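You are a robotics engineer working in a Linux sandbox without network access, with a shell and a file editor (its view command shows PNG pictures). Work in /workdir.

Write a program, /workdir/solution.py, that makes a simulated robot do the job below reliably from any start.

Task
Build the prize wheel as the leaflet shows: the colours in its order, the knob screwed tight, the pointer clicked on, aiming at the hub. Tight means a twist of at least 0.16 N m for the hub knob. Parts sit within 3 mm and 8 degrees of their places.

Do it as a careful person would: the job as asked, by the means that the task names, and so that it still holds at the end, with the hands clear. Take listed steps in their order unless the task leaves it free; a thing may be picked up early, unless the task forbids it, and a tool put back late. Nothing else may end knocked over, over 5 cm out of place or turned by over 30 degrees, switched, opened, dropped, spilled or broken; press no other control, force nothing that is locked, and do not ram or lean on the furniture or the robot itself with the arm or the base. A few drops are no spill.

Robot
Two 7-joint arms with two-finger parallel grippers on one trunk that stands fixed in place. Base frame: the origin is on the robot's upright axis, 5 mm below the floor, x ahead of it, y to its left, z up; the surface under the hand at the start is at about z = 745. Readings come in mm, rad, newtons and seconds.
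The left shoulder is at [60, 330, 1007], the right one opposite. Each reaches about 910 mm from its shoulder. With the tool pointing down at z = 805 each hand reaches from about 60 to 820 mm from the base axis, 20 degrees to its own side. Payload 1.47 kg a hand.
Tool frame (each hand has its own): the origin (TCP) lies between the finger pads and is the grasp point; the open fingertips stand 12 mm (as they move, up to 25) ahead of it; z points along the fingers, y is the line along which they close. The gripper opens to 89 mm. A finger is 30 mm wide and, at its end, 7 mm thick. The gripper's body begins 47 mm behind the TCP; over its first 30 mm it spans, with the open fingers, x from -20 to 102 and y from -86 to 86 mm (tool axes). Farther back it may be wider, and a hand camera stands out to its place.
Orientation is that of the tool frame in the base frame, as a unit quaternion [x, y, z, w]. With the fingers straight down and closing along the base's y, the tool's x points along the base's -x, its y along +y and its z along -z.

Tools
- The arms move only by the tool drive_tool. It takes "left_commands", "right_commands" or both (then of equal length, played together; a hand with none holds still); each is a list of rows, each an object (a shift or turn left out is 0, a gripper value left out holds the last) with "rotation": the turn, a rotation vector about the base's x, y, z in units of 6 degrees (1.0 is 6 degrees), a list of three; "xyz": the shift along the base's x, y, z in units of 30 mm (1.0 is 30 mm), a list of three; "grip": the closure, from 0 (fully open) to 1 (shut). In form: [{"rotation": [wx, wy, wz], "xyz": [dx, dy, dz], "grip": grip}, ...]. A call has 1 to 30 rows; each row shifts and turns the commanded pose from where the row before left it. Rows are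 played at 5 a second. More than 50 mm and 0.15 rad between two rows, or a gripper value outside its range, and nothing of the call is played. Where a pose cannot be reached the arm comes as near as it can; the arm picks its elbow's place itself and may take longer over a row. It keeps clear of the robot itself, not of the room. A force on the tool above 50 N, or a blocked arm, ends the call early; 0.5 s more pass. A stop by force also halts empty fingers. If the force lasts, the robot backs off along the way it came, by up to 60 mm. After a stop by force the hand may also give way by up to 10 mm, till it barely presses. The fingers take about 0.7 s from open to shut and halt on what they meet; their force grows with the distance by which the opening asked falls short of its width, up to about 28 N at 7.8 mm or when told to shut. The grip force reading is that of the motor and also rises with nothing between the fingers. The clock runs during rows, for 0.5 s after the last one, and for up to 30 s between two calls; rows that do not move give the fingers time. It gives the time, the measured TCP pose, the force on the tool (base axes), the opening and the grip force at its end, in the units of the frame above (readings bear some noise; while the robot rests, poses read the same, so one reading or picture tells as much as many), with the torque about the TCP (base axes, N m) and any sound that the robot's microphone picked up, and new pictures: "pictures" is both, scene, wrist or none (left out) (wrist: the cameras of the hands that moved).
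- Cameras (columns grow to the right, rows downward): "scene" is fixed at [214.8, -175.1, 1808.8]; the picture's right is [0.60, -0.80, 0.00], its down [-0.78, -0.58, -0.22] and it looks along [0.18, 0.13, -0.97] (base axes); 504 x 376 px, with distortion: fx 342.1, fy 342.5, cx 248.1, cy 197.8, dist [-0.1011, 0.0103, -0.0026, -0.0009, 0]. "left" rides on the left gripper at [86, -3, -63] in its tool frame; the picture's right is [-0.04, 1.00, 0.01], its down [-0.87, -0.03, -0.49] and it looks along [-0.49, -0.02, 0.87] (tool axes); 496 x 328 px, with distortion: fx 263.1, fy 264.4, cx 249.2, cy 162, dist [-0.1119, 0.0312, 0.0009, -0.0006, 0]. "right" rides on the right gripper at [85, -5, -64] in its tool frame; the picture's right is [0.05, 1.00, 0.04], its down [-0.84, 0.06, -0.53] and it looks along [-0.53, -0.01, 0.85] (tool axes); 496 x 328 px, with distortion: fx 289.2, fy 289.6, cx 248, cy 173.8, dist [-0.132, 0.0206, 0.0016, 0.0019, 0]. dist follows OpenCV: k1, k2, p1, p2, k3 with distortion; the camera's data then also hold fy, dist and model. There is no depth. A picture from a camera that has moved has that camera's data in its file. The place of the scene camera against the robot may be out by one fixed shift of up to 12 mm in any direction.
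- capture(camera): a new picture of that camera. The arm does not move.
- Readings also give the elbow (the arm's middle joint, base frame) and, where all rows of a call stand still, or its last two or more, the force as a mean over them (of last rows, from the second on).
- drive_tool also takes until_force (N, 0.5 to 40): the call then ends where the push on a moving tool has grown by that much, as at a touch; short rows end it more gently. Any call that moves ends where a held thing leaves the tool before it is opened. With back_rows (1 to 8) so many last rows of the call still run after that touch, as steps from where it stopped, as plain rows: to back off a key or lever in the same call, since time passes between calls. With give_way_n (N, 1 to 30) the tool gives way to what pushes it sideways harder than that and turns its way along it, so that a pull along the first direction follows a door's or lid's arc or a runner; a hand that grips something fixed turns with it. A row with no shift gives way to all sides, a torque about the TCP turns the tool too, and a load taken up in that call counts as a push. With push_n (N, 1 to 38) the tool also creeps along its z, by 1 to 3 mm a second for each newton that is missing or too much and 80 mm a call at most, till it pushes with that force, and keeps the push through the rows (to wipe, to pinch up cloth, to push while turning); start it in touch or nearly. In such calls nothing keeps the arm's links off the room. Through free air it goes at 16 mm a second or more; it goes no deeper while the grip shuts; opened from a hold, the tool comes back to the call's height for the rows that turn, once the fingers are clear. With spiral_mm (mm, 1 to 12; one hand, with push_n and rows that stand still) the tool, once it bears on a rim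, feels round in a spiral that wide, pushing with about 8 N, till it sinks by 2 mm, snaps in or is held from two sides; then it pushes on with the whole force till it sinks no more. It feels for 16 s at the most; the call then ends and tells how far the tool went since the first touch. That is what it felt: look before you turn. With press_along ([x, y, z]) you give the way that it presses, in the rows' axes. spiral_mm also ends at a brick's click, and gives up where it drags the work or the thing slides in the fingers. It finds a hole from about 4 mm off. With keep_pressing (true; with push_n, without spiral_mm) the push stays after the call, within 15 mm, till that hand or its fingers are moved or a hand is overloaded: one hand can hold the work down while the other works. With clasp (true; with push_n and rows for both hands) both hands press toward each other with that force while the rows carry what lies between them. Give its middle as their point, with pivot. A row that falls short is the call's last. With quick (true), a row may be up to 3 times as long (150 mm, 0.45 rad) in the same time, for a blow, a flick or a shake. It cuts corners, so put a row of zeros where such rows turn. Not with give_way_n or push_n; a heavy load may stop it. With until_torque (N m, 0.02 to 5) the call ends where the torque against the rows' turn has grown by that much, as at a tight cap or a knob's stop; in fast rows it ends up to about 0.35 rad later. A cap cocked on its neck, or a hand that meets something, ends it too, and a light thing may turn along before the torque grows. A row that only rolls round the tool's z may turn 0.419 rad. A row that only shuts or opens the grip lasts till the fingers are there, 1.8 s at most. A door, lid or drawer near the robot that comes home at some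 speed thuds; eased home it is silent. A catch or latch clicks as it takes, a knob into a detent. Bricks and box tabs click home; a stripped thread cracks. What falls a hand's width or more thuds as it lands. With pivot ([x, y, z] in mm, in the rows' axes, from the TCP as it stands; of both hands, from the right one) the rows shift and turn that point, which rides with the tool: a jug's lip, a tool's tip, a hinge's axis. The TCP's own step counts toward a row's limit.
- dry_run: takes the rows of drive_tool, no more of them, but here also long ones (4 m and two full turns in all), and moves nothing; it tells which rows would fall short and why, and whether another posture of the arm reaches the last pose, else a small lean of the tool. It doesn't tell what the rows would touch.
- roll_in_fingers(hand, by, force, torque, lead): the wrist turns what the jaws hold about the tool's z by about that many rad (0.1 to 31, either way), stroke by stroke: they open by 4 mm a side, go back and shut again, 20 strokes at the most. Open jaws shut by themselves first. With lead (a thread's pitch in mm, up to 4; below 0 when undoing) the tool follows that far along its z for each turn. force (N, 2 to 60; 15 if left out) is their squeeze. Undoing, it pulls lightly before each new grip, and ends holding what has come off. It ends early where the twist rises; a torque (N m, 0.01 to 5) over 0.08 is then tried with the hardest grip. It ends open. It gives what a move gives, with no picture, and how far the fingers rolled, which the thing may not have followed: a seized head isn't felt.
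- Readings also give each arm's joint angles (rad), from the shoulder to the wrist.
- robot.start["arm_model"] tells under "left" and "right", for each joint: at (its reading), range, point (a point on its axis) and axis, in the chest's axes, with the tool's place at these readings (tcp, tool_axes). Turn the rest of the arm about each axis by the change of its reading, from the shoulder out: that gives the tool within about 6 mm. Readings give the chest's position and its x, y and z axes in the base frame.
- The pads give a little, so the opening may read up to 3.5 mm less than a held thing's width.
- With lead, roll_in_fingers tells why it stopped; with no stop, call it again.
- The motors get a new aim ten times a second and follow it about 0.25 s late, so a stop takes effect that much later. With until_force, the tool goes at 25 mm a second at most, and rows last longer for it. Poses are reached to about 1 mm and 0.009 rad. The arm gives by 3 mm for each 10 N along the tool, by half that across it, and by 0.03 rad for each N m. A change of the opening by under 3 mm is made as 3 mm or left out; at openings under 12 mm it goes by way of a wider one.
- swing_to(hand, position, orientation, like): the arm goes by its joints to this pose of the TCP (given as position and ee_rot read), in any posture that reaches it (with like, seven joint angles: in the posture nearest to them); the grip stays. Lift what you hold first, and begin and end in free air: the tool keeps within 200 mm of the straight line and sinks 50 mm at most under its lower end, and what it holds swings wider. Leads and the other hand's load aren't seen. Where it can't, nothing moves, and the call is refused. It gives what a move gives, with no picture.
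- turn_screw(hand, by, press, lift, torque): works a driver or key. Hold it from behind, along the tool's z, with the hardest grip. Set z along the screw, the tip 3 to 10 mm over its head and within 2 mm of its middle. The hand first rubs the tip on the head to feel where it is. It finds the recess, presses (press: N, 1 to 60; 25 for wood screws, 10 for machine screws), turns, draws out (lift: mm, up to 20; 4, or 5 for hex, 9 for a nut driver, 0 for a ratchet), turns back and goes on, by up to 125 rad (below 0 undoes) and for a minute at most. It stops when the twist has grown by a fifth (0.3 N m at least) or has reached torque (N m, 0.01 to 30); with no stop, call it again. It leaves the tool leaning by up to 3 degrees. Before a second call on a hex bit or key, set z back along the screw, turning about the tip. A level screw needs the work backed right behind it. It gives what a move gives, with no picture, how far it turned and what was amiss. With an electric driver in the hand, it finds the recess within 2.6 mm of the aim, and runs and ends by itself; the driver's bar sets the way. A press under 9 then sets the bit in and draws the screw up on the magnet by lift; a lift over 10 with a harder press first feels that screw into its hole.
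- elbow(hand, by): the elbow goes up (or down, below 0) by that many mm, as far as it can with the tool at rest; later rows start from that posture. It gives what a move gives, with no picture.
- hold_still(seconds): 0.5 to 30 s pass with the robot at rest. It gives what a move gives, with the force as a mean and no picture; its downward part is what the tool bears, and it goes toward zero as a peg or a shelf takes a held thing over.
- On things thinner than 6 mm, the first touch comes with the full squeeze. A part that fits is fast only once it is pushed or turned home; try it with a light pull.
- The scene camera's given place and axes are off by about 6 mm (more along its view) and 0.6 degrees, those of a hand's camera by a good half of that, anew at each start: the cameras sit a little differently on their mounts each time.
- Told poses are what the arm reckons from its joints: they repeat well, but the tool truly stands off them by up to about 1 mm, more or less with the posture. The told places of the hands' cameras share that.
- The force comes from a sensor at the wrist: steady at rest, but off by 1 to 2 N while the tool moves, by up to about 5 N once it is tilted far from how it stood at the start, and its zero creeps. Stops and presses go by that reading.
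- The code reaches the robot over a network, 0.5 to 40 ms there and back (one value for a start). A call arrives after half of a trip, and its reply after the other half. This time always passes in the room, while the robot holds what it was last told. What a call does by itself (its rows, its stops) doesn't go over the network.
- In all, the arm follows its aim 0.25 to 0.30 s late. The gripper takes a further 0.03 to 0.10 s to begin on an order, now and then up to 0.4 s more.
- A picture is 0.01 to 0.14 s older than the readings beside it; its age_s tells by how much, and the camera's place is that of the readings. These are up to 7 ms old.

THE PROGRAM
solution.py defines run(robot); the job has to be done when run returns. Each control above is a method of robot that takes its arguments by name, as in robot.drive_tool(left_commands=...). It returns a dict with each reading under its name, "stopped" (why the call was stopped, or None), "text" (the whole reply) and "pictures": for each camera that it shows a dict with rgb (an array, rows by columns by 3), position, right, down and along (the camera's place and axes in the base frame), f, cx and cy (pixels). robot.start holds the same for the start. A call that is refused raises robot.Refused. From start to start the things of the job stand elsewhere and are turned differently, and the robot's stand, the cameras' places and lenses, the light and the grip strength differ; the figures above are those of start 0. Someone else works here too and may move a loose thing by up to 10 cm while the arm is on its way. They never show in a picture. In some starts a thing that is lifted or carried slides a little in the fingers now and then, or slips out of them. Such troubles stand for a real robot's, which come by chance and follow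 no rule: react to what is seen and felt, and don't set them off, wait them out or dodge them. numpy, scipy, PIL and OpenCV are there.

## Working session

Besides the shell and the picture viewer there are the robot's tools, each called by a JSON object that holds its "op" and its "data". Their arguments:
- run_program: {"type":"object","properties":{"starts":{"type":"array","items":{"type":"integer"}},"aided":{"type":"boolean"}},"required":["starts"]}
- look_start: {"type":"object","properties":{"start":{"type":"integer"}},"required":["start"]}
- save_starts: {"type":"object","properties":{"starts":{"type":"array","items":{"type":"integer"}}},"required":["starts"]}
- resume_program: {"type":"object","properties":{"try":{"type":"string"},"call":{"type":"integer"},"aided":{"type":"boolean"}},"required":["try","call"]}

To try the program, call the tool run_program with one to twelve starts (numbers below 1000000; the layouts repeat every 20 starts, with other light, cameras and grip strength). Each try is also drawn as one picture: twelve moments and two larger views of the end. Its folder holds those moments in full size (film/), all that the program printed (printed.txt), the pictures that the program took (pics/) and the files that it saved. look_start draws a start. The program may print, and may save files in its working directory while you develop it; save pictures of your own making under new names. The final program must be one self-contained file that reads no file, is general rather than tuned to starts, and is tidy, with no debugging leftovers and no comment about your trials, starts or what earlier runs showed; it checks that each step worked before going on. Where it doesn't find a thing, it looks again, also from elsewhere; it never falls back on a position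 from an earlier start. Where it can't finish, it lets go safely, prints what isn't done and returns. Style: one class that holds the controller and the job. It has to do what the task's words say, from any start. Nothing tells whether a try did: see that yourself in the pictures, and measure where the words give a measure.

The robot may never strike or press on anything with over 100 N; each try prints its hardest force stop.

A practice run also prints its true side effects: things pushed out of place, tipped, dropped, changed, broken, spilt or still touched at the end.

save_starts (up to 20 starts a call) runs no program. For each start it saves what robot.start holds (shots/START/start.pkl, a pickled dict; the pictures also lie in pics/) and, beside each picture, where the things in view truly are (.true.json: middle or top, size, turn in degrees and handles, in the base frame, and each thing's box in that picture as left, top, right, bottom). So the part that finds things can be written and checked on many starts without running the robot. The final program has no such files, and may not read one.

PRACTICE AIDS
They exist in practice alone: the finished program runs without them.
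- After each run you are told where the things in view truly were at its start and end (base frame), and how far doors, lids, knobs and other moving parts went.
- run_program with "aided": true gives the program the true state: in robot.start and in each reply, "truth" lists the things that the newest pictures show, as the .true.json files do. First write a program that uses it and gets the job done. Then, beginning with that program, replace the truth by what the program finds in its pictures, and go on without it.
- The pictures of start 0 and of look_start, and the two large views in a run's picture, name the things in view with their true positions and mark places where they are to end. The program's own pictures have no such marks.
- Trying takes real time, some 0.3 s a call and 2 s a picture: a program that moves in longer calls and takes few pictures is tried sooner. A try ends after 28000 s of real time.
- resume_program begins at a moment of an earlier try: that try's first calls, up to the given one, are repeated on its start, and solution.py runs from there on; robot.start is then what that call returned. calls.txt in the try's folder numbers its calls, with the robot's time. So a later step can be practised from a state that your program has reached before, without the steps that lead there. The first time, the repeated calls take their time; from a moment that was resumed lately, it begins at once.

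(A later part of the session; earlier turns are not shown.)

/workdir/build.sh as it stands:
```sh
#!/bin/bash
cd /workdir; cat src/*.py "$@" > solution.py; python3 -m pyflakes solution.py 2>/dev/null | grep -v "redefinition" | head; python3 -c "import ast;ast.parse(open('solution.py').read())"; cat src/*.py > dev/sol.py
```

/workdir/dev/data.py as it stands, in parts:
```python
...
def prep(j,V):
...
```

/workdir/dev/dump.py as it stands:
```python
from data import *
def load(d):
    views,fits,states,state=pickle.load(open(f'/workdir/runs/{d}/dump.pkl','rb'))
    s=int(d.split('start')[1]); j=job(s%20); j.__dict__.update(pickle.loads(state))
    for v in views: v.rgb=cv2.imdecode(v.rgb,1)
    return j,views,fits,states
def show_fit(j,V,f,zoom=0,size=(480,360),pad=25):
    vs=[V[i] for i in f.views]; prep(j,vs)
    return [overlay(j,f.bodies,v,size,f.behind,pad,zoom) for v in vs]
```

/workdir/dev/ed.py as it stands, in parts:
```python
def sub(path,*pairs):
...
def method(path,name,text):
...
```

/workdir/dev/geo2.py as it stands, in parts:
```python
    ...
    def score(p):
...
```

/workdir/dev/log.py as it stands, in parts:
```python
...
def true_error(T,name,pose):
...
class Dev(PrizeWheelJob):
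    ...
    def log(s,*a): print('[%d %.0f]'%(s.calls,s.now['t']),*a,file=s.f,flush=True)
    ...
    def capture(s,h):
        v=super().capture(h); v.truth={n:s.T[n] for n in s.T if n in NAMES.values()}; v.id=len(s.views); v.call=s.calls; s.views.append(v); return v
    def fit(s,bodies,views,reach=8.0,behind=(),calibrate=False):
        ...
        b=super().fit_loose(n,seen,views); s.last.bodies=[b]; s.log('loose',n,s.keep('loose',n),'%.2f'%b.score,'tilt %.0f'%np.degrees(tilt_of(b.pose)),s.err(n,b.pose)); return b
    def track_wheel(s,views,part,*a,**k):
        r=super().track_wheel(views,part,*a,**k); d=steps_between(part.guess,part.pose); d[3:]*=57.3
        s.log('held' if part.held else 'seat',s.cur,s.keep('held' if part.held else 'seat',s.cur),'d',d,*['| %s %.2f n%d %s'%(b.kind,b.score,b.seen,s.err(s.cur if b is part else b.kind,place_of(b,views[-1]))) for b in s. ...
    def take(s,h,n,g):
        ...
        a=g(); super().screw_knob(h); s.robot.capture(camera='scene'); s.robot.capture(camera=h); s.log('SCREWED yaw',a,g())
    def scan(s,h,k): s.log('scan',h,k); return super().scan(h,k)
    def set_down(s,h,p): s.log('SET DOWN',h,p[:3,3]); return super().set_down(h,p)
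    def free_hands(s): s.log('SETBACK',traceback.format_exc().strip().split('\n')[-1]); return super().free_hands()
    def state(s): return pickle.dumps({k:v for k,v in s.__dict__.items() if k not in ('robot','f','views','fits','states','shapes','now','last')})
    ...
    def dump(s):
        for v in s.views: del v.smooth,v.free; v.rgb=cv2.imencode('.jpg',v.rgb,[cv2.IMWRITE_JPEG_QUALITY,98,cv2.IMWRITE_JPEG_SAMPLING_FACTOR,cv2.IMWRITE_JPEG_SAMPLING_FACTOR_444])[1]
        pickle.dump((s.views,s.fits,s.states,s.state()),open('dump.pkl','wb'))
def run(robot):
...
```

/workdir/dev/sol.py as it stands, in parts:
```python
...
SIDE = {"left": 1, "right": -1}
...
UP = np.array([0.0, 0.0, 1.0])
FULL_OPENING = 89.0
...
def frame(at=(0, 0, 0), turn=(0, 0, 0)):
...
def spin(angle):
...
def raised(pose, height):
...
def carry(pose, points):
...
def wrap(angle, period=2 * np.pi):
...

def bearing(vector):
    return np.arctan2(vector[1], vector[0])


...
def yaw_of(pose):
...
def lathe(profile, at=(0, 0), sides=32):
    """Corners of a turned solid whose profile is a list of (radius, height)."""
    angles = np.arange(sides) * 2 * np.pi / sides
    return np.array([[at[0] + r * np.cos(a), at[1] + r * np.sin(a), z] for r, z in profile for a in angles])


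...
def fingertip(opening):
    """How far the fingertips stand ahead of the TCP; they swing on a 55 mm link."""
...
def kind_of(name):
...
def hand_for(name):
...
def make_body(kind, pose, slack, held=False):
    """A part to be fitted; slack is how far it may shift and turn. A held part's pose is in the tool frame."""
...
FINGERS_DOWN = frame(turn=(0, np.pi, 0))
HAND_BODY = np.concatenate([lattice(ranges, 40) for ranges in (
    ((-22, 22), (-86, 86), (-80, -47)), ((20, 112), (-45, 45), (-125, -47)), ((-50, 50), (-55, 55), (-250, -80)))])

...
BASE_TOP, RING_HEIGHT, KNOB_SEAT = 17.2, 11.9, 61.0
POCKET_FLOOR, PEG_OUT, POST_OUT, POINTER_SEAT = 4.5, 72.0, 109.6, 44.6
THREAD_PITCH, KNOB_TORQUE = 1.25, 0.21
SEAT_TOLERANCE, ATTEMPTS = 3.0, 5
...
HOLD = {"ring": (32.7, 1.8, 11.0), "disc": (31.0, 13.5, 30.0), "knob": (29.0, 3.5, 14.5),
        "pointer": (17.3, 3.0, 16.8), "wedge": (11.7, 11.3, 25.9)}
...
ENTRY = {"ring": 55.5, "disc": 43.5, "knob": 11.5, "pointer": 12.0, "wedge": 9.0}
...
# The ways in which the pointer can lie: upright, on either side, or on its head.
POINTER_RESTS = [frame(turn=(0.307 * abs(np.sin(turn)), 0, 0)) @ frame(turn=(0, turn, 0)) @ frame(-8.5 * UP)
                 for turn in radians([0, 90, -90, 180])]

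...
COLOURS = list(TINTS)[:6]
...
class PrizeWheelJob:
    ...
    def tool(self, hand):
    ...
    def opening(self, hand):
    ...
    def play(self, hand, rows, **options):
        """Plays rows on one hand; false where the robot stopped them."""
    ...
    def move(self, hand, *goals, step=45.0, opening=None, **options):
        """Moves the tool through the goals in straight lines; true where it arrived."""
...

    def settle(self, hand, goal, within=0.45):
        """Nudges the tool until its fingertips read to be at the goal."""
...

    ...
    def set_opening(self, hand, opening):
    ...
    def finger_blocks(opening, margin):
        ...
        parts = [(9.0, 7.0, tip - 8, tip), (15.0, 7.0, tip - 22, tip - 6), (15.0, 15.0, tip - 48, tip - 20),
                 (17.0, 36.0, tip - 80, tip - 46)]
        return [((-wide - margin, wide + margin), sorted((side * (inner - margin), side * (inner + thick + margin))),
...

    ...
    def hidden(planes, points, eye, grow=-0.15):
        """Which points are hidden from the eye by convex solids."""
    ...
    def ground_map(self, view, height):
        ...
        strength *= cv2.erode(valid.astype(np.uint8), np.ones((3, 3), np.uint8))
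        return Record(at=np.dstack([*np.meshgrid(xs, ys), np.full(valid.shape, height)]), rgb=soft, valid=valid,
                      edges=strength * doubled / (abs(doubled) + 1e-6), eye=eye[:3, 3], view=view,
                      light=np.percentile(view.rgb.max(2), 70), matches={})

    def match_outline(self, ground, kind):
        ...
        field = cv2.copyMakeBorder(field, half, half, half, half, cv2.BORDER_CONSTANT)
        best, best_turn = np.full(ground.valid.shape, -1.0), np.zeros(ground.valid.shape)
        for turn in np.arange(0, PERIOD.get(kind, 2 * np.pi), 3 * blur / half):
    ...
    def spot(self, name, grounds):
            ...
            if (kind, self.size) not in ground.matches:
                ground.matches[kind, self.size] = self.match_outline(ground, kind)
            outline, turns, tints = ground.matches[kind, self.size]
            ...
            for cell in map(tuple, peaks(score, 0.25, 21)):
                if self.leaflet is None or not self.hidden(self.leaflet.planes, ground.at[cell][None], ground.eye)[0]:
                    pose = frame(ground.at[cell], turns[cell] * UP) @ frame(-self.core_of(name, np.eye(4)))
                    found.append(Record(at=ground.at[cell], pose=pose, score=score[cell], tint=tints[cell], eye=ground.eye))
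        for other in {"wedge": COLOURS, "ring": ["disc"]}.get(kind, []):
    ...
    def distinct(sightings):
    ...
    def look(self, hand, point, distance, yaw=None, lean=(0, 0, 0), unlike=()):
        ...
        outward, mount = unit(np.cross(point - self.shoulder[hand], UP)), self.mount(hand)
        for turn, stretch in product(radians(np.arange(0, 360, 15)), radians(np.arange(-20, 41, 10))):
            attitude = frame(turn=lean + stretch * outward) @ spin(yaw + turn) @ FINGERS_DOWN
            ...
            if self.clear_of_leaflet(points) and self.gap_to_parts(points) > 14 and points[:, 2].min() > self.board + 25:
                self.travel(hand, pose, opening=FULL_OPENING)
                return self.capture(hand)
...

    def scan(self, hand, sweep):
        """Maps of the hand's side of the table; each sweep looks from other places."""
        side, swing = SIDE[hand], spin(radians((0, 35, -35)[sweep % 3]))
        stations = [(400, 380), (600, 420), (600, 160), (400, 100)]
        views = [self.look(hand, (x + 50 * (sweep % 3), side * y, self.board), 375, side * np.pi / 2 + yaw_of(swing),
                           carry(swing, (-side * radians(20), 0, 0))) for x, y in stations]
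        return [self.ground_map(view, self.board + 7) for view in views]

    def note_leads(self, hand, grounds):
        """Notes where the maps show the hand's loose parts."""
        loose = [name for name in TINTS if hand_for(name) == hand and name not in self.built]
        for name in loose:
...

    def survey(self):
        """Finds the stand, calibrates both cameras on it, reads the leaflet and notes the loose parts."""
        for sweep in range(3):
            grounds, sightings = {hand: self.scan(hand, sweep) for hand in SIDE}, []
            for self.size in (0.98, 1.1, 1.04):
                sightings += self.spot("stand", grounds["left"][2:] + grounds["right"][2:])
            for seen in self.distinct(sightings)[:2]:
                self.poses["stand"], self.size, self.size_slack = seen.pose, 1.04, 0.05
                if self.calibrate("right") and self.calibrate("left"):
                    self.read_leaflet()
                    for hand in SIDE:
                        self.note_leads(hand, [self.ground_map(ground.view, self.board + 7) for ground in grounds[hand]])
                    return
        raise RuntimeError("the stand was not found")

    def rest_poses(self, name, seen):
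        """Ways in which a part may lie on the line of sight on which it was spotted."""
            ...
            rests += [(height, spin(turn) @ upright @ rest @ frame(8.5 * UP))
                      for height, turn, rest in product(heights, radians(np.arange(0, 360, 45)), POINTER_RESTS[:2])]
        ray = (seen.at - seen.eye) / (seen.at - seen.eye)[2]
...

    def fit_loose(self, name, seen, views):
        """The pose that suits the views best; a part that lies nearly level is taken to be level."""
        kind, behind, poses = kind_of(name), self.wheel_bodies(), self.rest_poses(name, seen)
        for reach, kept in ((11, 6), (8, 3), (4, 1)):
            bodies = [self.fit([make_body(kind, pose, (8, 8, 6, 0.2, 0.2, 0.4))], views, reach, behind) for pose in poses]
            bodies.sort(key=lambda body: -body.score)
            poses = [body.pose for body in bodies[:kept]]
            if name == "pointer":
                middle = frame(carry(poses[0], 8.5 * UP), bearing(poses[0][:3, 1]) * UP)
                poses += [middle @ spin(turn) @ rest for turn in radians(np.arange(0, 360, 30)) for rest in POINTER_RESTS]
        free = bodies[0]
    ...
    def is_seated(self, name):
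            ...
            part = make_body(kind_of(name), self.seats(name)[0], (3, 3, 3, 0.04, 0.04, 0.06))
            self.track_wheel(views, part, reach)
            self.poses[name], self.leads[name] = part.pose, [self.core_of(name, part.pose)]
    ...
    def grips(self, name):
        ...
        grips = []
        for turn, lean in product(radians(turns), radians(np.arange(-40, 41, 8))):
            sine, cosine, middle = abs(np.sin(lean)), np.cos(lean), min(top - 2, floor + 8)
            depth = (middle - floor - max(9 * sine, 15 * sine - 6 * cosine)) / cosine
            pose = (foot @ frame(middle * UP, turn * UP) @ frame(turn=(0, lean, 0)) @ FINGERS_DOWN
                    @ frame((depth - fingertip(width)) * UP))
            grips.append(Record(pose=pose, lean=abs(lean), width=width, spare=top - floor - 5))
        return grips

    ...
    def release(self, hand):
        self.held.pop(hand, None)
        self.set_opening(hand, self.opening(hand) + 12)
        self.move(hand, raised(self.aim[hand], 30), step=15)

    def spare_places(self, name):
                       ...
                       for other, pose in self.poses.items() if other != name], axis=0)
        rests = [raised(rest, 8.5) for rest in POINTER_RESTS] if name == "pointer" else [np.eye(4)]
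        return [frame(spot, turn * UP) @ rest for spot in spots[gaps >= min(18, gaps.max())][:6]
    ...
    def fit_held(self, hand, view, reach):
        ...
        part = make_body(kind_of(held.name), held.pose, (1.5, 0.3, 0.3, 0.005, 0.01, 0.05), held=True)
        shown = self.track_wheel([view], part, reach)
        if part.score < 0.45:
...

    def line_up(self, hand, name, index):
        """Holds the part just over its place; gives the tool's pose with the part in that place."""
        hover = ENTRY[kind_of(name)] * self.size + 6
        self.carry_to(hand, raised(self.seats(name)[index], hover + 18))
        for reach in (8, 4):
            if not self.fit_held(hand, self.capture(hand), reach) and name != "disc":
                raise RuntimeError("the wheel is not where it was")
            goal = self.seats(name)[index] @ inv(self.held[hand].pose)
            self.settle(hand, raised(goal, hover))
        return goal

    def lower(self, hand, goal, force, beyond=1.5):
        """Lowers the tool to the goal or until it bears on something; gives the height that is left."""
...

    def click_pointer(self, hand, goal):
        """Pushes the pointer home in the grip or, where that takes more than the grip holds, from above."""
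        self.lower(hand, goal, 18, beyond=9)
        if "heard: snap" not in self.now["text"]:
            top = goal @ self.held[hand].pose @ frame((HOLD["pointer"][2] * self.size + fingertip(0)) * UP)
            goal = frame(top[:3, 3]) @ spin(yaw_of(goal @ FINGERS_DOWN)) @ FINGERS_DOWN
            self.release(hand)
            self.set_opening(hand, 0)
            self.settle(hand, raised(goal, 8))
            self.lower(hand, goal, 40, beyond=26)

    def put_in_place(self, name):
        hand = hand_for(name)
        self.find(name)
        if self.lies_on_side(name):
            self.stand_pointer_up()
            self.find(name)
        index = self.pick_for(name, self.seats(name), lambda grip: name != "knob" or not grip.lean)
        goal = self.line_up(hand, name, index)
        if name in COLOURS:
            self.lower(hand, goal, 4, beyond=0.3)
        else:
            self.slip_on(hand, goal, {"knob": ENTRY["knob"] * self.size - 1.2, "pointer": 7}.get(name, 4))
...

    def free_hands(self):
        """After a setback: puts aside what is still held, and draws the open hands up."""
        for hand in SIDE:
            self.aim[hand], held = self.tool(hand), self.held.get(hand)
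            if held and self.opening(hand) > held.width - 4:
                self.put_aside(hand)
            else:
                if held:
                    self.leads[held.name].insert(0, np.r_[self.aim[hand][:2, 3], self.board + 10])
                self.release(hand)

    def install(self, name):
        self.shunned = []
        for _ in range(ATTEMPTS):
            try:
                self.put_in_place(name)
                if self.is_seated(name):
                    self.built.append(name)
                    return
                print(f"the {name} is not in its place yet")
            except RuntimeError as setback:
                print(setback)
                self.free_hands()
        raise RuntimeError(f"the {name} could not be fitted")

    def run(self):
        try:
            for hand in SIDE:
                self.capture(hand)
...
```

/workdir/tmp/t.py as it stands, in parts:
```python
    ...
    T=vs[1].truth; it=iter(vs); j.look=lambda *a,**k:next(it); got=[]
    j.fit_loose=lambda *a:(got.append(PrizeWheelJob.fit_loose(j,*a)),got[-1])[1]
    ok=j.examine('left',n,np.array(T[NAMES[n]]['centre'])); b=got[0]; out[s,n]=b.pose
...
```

View /workdir/tmp/a.png

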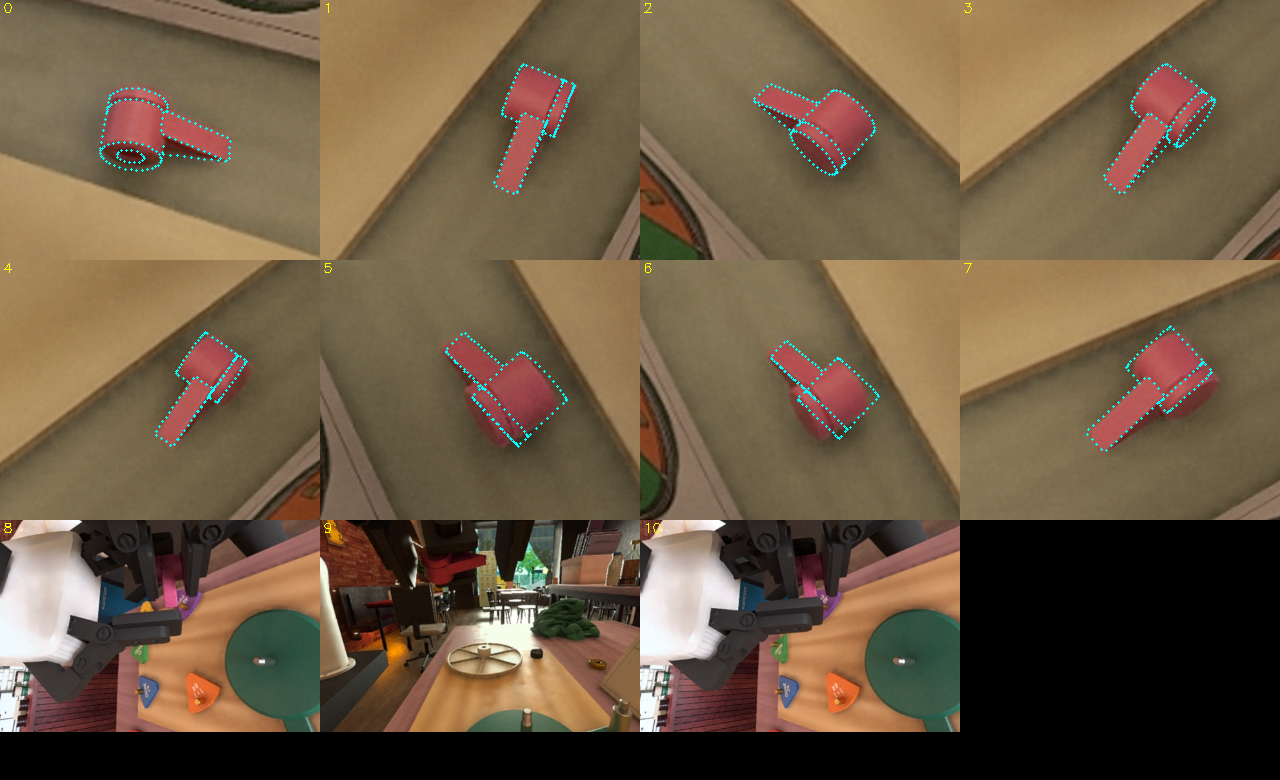

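```bash
cd /workdir
./py - <<'EOF'
from ed import *
# memory
sub('40','''        return Record(at=np.dstack([*np.meshgrid(xs, ys), np.full(valid.shape, height)]), rgb=soft, valid=valid,
                      edges=strength * doubled / (abs(doubled) + 1e-6), eye=eye[:3, 3], view=view,
                      light=np.percentile(view.rgb.max(2), 70), matches={})''',
'''        at = np.dstack([*np.meshgrid(xs, ys), np.full(valid.shape, height)]).astype(np.float32)
        return Record(at=at, rgb=soft, valid=valid, edges=strength * doubled / (abs(doubled) + 1e-6),
                      eye=eye[:3, 3], light=np.percentile(view.rgb.max(2), 70), matches={})''',
'''        best, best_turn = np.full(ground.valid.shape, -1.0), np.zeros(ground.valid.shape)''',
'''        best, best_turn = np.zeros((2, *ground.valid.shape), np.float32)''',
'''                ground.matches[kind, self.size] = self.match_outline(ground, kind)''',
'''                ground.matches = {(kind, self.size): self.match_outline(ground, kind)}''',
'''                if self.leaflet is None or not self.hidden(self.leaflet.planes, ground.at[cell][None], ground.eye)[0]:
                    pose = frame(ground.at[cell], turns[cell] * UP) @ frame(-self.core_of(name, np.eye(4)))
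                    found.append(Record(at=ground.at[cell], pose=pose, score=score[cell], tint=tints[cell], eye=ground.eye))''',
'''                at, tint = ground.at[cell].astype(float), tints[cell].astype(float)
                if self.leaflet is None or not self.hidden(self.leaflet.planes, at[None], ground.eye)[0]:
                    pose = frame(at, turns[cell] * UP) @ frame(-self.core_of(name, np.eye(4)))
                    found.append(Record(at=at, pose=pose, score=score[cell], tint=tint, eye=ground.eye))''')
method('50','scan','''
    def scan(self, hand, sweep):
        """Views of the hand's side of the table; each sweep looks from other places."""
        side, swing = SIDE[hand], spin(radians((0, 35, -35)[sweep]))
        stations = [(400, 380), (600, 420), (600, 160), (400, 100)]
        return [self.look(hand, (x + 50 * sweep, side * y, self.board), 375, side * np.pi / 2 + yaw_of(swing),
                          carry(swing, (-side * radians(20), 0, 0))) for x, y in stations]
''')
sub('50','''    def note_leads(self, hand, grounds):
        """Notes where the maps show the hand's loose parts."""
''','''    def note_leads(self, hand, views):
        """Notes where the views show the hand's loose parts."""
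        grounds = [self.ground_map(view, self.board + 7) for view in views]
''','opening=FULL_OPENING)','opening=None if hand in self.held else FULL_OPENING)')
method('50','survey','''
    def survey(self):
        """Finds the stand, calibrates both cameras on it, reads the leaflet and notes the loose parts."""
        for sweep in range(3):
            views, sightings = {hand: self.scan(hand, sweep) for hand in SIDE}, []
            for view, self.size in product(views["left"][2:] + views["right"][2:], (0.98, 1.1, 1.04)):
                sightings += self.spot("stand", [self.ground_map(view, self.board + 7)])
            for seen in self.distinct(sightings)[:2]:
                self.poses["stand"], self.size, self.size_slack = seen.pose, 1.04, 0.05
                if self.calibrate("right") and self.calibrate("left"):
                    self.read_leaflet()
                    for hand in SIDE:
                        self.note_leads(hand, views[hand])
                    return
        raise RuntimeError("the stand was not found")
''')
method('50','rest_poses','''
    def first_guesses(self, name, seen):
        """Ways in which a part may lie on the line of sight on which it was spotted."""
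        upright, heights = spin(yaw_of(seen.pose)), [self.board + 10, self.board]
        if norm((seen.at - self.poses["stand"][:3, 3])[:2]) < 135:
            heights += [self.board + 27, self.board + 45, seen.at[2]]
        guesses = [(height, upright) for height in heights]
        guesses += [(height + 7, frame(turn=carry(spin(turn), (0.3, 0, 0))) @ upright)
                    for height, turn in product(heights[1::2], all_round(6))]
        if name == "pointer":
            guesses += [(height, spin(turn) @ upright @ rest)
                        for height, turn, rest in product(heights, all_round(8), POINTER_RESTS[:2])]
        ray = (seen.at - seen.eye) / (seen.at - seen.eye)[2]
        return [frame(seen.at + ray * (height - seen.at[2])) @ guess @ frame(-self.core_of(name, np.eye(4)))
                for height, guess in guesses]

    def best_fit(self, name, poses, views, tilt, reaches=(11, 8, 4)):
        """The best of the fits that start from some poses; tilt is how far they may tip."""
        slack, behind = (8, 8, 6, tilt, tilt, 0.4), self.wheel_bodies()
        for reach in reaches:
            bodies = [self.fit([make_body(kind_of(name), pose, slack)], views, reach, behind) for pose in poses]
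            bodies.sort(key=lambda body: -body.score)
            poses = [body.pose for body in bodies[:5]]
        return bodies[0]
''')
method('50','fit_loose','''
    def fit_loose(self, name, seen, views):
        """The pose that suits the views best; unless it is clearly tilted, a part is taken to lie on a level top."""
        free = self.best_fit(name, self.first_guesses(name, seen), views, 0.2)
        middle = frame(self.core_of(name, free.pose), (bearing(free.pose[:3, 1]) - np.pi / 2) * UP)
        rests = [spin(turn) @ rest for turn in all_round(12) for rest in POINTER_RESTS] if name == "pointer" else [np.eye(4)]
        level = self.best_fit(name, [middle @ rest @ frame(-self.core_of(name, np.eye(4))) for rest in rests], views, 1e-4, (7, 4))
        free = self.best_fit(name, [free.pose, level.pose], views, 0.2, (4,))
        return level if level.score > free.score - 0.04 else free
''')
sub('00','''@ frame(turn=(0, turn, 0)) @ frame(-8.5 * UP)
                 for turn in radians([0, 90, -90, 180])]''','''@ frame(turn=(0, turn, 0)) for turn in all_round(4)]''',
'''def bearing(vector):''','''def all_round(count):
    return np.arange(count) * 2 * np.pi / count


def bearing(vector):''','''    angles = np.arange(sides) * 2 * np.pi / sides
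''','','for a in angles])','for a in all_round(sides)])','((-22, 22), (-86, 86), (-80, -47))','((-22, 22), (-58, 58), (-80, -47))')
sub('50','radians(np.arange(0, 360, 15))','all_round(24)')
sub('20','(17.0, 36.0,','(17.0, 41.0,')
sub('60','[raised(rest, 8.5) for rest in POINTER_RESTS]','[raised(rest, 8.5) @ frame(-8.5 * UP) for rest in POINTER_RESTS]','radians(np.arange(0, 360, 45))','all_round(8)')
EOF
./build.sh; cat > tmp/a1.py <<'EOF'
from dump import *
import time
for d,ks in (('016_start17',(2,3,4,5,6)),('014_start2',(50,51)),('016_start2',(2,3,5))):
  j,V,F,S=load(d); j.built=['stand']
  for k in ks:
    f=F[k]; vs=[V[i] for i in f.views]; prep(j,vs); j.poses.pop('pointer',None)
    t=np.array(vs[-1].truth['wheel pointer']['centre'])
    seen=min(j.spot('pointer',[j.ground_map(vs[-1],j.board+7)]),key=lambda s:norm(s.at-t))
    t0=time.time(); b=j.fit_loose('pointer',seen,vs); print(d,k,'%.2f'%b.score,true_error(vs[-1].truth,'pointer',b.pose),b.pose[:3,2],time.time()-t0)
EOF
./py tmp/a1.py; ./py tmp/t.py
```

```text
016_start17 2 0.82 [-0.3   0.77 -0.22  4.47  1.  ] [ 0.98  0.22 -0.  ] 2.0813469886779785
016_start17 3 0.79 [-0.08  0.46  0.25  4.14  1.  ] [0.98 0.21 0.  ] 2.0353004932403564
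016_start17 4 0.88 [0.01 0.43 0.3  4.14 1.  ] [0.98 0.21 0.  ] 1.9749882221221924
016_start17 5 0.82 [-0.04  0.41  0.21  4.34  1.  ] [0.98 0.21 0.  ] 1.9864921569824219
016_start17 6 0.89 [0.07 0.47 0.39 4.18 1.  ] [0.98 0.21 0.  ] 1.9605298042297363
014_start2 50 0.85 [-0.45  0.57 -1.74 -3.2   1.  ] [ 0.34 -0.94 -0.  ] 1.963761329650879
014_start2 51 0.83 [-0.23  0.85 -0.3  -3.08  1.  ] [ 0.36 -0.93  0.  ] 1.915416955947876
016_start2 2 0.83 [-0.42  0.52 -1.23 -3.59  1.  ] [ 0.33 -0.94  0.  ] 1.9086050987243652
016_start2 3 0.83 [ 0.91  0.8  -0.59 -3.89  1.  ] [ 0. -1.  0.] 2.0020384788513184
016_start2 5 0.75 [ 0.24  1.18 -0.91 -0.35  0.  ] [-0.  0.  1.] 1.966569185256958
21 pointer 0.8046374409123217 [-0.5   0.2   0.55 -0.23 -1.87] -8.972603014038313
22 pointer 0.8099434215542045 [-0.38 -0.25  0.66 -3.96  1.  ] 17.58974484724052
25 pointer 0.8218181861664781 [ 0.24  1.08 -1.11 -5.6   1.  ] 17.589752277504925
29 ring 0.829738232890891 [ 0.03 -0.47  0.16  0.   -0.7 ] -4.443263192160915
30 pointer 0.855630487818834 [-0.22  0.01  0.31  0.21 -0.84] -9.524303460950748
32 knob 0.8245606836804452 [ 0.01 -0.12 -0.14  0.   -1.13] -3.3582325074804786
37 pointer 0.8404206071207518 [ 0.01  0.87 -0.94  4.98  1.  ] 17.589700254373437
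38 ring 0.8544934321646747 [-0.42  1.13  0.47 -0.    0.37] -28.82940405705551
42 pointer 0.821602527462446 [-0.41  0.53 -0.74 -3.6   1.  ] 17.589756274265852
```

```bash
cd /workdir && ./py - <<'EOF'
from ed import *
method('60','seats','''
    def hub(self):
        """The stand's pose; once the disc hides its foot, the disc tells best where the axle is."""
        stand = self.poses["stand"]
        if "disc" not in self.built:
            return stand
        axle = np.r_[self.poses["disc"][:2, 3], stand[2, 3]]
        return frame(axle, (bearing(carry(stand, (0, POST_OUT * self.size, 0)) - axle) - np.pi / 2) * UP)

    def seats(self, name):
        """The poses in which a part is in its place."""
        if name in COLOURS:
            pocket = self.poses["disc"] @ spin(-self.order.index(name) * np.pi / 3)
            return [pocket @ frame(self.size * np.array([0, PEG_OUT, POCKET_FLOOR]))]
        if name == "pointer":
            return [frame(carry(self.poses["stand"], self.size * np.array([0, POST_OUT, POINTER_SEAT])), yaw_of(self.hub()) * UP)]
        height, count = {"ring": (BASE_TOP, 12), "disc": (BASE_TOP + RING_HEIGHT, 6), "knob": (KNOB_SEAT, 12)}[name]
        return [raised(self.hub(), self.size * height) @ spin(turn) for turn in all_round(count)]
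''')
method('60','track_wheel','''
    def track_wheel(self, views, reach, *parts):
        """Fits parts together with the stand and the disc; false where neither shows in its place."""
        self.poses["stand"] = self.hub()
        bodies = dict(zip(self.built, self.wheel_bodies()))
        large = {name: bodies.pop(name) for name in ("stand", "disc") if name in bodies}
        self.fit([*parts, *large.values()], views, reach, list(bodies.values()))
        shown = {name: body.pose for name, body in large.items() if body.seen > 60 and body.score > 0.55}
        self.poses.update(shown)
        self.poses.update({name: self.seats(name)[0] for name in bodies})
        return bool(shown)

    def find_wheel(self, hand):
        """Finds the wheel anew, in case it was pushed."""
        name, views = "disc" if "disc" in self.built else "stand", []
        for _ in range(3):
            middle = self.core_of(name, self.poses[name])
            views.append(self.look(hand, middle, 320, unlike=views))
            ground = self.ground_map(views[-1], middle[2])
            outline, turns, _ = self.match_outline(ground, name)
            cell = np.unravel_index(np.argmax(outline * (norm(ground.at - middle, axis=2) < 140)), outline.shape)
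            for part in self.built:
                self.poses[part] = frame(ground.at[cell] - middle) @ self.poses[part]
            self.poses[name] = self.poses[name] @ spin(wrap(turns[cell] - yaw_of(self.poses[name]), np.pi / 3))
            if self.track_wheel(views, 10) and self.track_wheel(views, 5):
                return
        raise RuntimeError("the wheel was not found again")
''')
sub('60','self.track_wheel(views, part, reach)','self.track_wheel(views, reach, part)','self.track_wheel([view], part, reach)','self.track_wheel([view], reach, part)')
sub('60','''        for turn, lean in product(radians(turns), radians(np.arange(-40, 41, 8))):
            sine, cosine, middle = abs(np.sin(lean)), np.cos(lean), min(top - 2, floor + 8)
            depth = (middle - floor - max(9 * sine, 15 * sine - 6 * cosine)) / cosine
            pose = (foot @ frame(middle * UP, turn * UP) @ frame(turn=(0, lean, 0)) @ FINGERS_DOWN
                    @ frame((depth - fingertip(width)) * UP))
            grips.append(Record(pose=pose, lean=abs(lean), width=width, spare=top - floor - 5))
''','''        for turn, lean, cant in product(radians(turns), radians(np.arange(-40, 41, 8)), (0, -0.22, 0.22)):
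            sine, cosine, middle = abs(np.sin(lean)), np.cos(lean), min(top - 2, floor + 8)
            depth = (middle - floor - max(9 * sine, 15 * sine - 6 * cosine)) / cosine - abs(cant) * (width / 2 + 7)
            pose = (foot @ frame(middle * UP, turn * UP) @ frame(turn=(0, lean, 0)) @ frame(turn=(cant, 0, 0))
                    @ FINGERS_DOWN @ frame((depth - fingertip(width)) * UP))
            if depth > 1 or not cant:
                grips.append(Record(pose=pose, lean=abs(lean) + 8 * abs(cant), width=width, spare=top - floor - 5))
''')
method('60','line_up','''
    def line_up(self, hand, name, index):
        """Holds the part just over its place; gives the tool's pose with the part in that place."""
        hover = ENTRY[kind_of(name)] * self.size + 6
        self.carry_to(hand, raised(self.seats(name)[index], max(hover + 18, 50)))
        for reach in (8, 4):
            if not self.fit_held(hand, self.capture(hand), reach) and name != "disc":
                raise RuntimeError("the wheel is not where it was")
            goal = self.seats(name)[index] @ inv(self.held[hand].pose)
            self.settle(hand, raised(goal, hover))
        return goal
''')
method('60','click_pointer','''
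    def click_pointer(self, hand, goal):
        """Presses the pointer home with the shut fingertips, step by step, and yields to forces from the side."""
        top = goal @ self.held[hand].pose @ frame((HOLD["pointer"][2] * self.size + fingertip(0)) * UP)
        goal = frame(top[:3, 3]) @ spin(yaw_of(goal @ FINGERS_DOWN)) @ FINGERS_DOWN
        self.release(hand)
        self.set_opening(hand, 0)
        self.settle(hand, raised(goal, 8))
        free, push = np.array(self.now[hand + "_force"]), np.zeros(3)
        for _ in range(20):
            if "heard: snap" in self.now["text"]:
                return
            if norm(push) > PRESS_LIMIT or self.now["stopped"]:
                break
            self.shift(hand, np.r_[np.clip(push[:2] / 8, -1, 1), -3 if push[2] < 33 else -1.5])
            push = self.now[hand + "_force"] - free
        raise RuntimeError("the pointer did not click")
''')
sub('10','''    def settle(''','''    def shift(self, hand, step):
        """Shifts the aim, whether or not the tool can follow."""
        played = self.play(hand, [{"xyz": (step / 30).tolist()}])
        self.aim[hand] = frame(step) @ self.aim[hand] if played else self.tool(hand)

    def settle(''')
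sub('00','THREAD_PITCH, KNOB_TORQUE = 1.25, 0.21','THREAD_PITCH, KNOB_TORQUE, PRESS_LIMIT = 1.25, 0.21, 42.0')
sub('60','''        self.held.pop(hand, None)
        self.set_opening(hand, self.opening(hand) + 12)
        self.move(hand, raised(self.aim[hand], 30), step=15)
''','''        """Lets go, and draws the hand up."""
        self.held.pop(hand, None)
        if self.opening(hand) > 3:
            self.set_opening(hand, self.opening(hand) + 12)
        self.move(hand, raised(self.tool(hand), 30), step=15)
''','''            self.lower(hand, goal, 4, beyond=0.3)
''','''            if self.lower(hand, goal, 4, beyond=0) > 3:
                raise RuntimeError(f"the {name} did not sink into its pocket")
''')
method('60','free_hands','''
    def free_hands(self):
        """After a setback: draws the hands back, looks for the wheel and puts aside what is still held."""
        for hand in ("right", "left"):
            self.aim[hand], held = self.tool(hand), self.held.get(hand)
            if not held or self.opening(hand) < held.width - 4:
                self.set_opening(hand, self.opening(hand) + 12)
                if self.held.pop(hand, None):
                    self.leads[held.name].insert(0, np.r_[self.aim[hand][:2, 3], self.board + 10])
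            way = UP if self.aim[hand][2, 3] < self.board + 150 else -self.aim[hand][:3, 2]
            self.move(hand, frame(70 * way) @ self.aim[hand], step=5, until_force=15)
        self.find_wheel(next(iter(self.held), "left"))
        for hand in list(self.held):
            self.put_aside(hand)
''')
method('60','install','''
    def install(self, name):
        self.shunned = []
        for _ in range(ATTEMPTS):
            try:
                self.put_in_place(name)
                if not self.is_seated(name):
                    self.find_wheel(hand_for(name))
                    if not self.is_seated(name):
                        raise RuntimeError(f"the {name} is not in its place yet")
                self.built.append(name)
                return
            except RuntimeError as setback:
                print(setback)
                self.free_hands()
        raise RuntimeError(f"the {name} could not be fitted")
''')
sub('dev/log.py',"v.call=s.calls; s.views.append(v); return v","v.call=s.calls; c=Record(**v.__dict__); del c.smooth,c.free; c.rgb=cv2.imencode('.jpg',v.rgb,[cv2.IMWRITE_JPEG_QUALITY,98,cv2.IMWRITE_JPEG_SAMPLING_FACTOR,cv2.IMWRITE_JPEG_SAMPLING_FACTOR_444])[1]; s.views.append(c); return v",
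"""        for v in s.views: del v.smooth,v.free; v.rgb=cv2.imencode('.jpg',v.rgb,[cv2.IMWRITE_JPEG_QUALITY,98,cv2.IMWRITE_JPEG_SAMPLING_FACTOR,cv2.IMWRITE_JPEG_SAMPLING_FACTOR_444])[1]
""","""        import resource; s.log('rss',resource.getrusage(0).ru_maxrss//1024,'cpu %.0f'%time.process_time())
""",
"""    def track_wheel(s,views,part,*a,**k):
        r=super().track_wheel(views,part,*a,**k);""","""    def track_wheel(s,views,reach,*parts):
        r=super().track_wheel(views,reach,*parts); part=s.last.bodies[0];""",
"s.cur if b is part else","s.cur if b is part and parts else",
"    def scan(s,h,k)","""    def shift(s,h,d): super().shift(h,d); s.log('press',s.now[h+'_position'],s.now[h+'_force'])
    def lower(s,*a,**k): r=super().lower(*a,**k); s.log('lowered',s.cur,'%.1f'%r); return r
    def find_wheel(s,h): s.log('FIND WHEEL',h); super().find_wheel(h)
    def scan(s,h,k)""")
EOF
cat > dev/sm.sh <<'EOF'
#!/bin/bash
# summary of the logs of one run number
for d in /workdir/runs/$1_*; do echo "## $(basename $d): $(grep -h rss $d/log.txt) low:$(grep -h lowered $d/log.txt | awk '{printf " %s%s",substr($4,1,2),$5}') snap: $(grep -B1 'heard: snap' $d/log.txt | grep press | sed 's/.*\] \[//') $(grep -h SCREWED $d/log.txt | sed 's/.*yaw//')"
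grep -E "SETBACK|SET DOWN|FIND|spiral|heard: [^s]|left the|leant|out of reach|\] scan [a-z]* [12]" $d/log.txt | cut -c1-${2:-170}; done
EOF
chmod +x dev/sm.sh; ./build.sh dev/log.py
```

```text
(no output)
```

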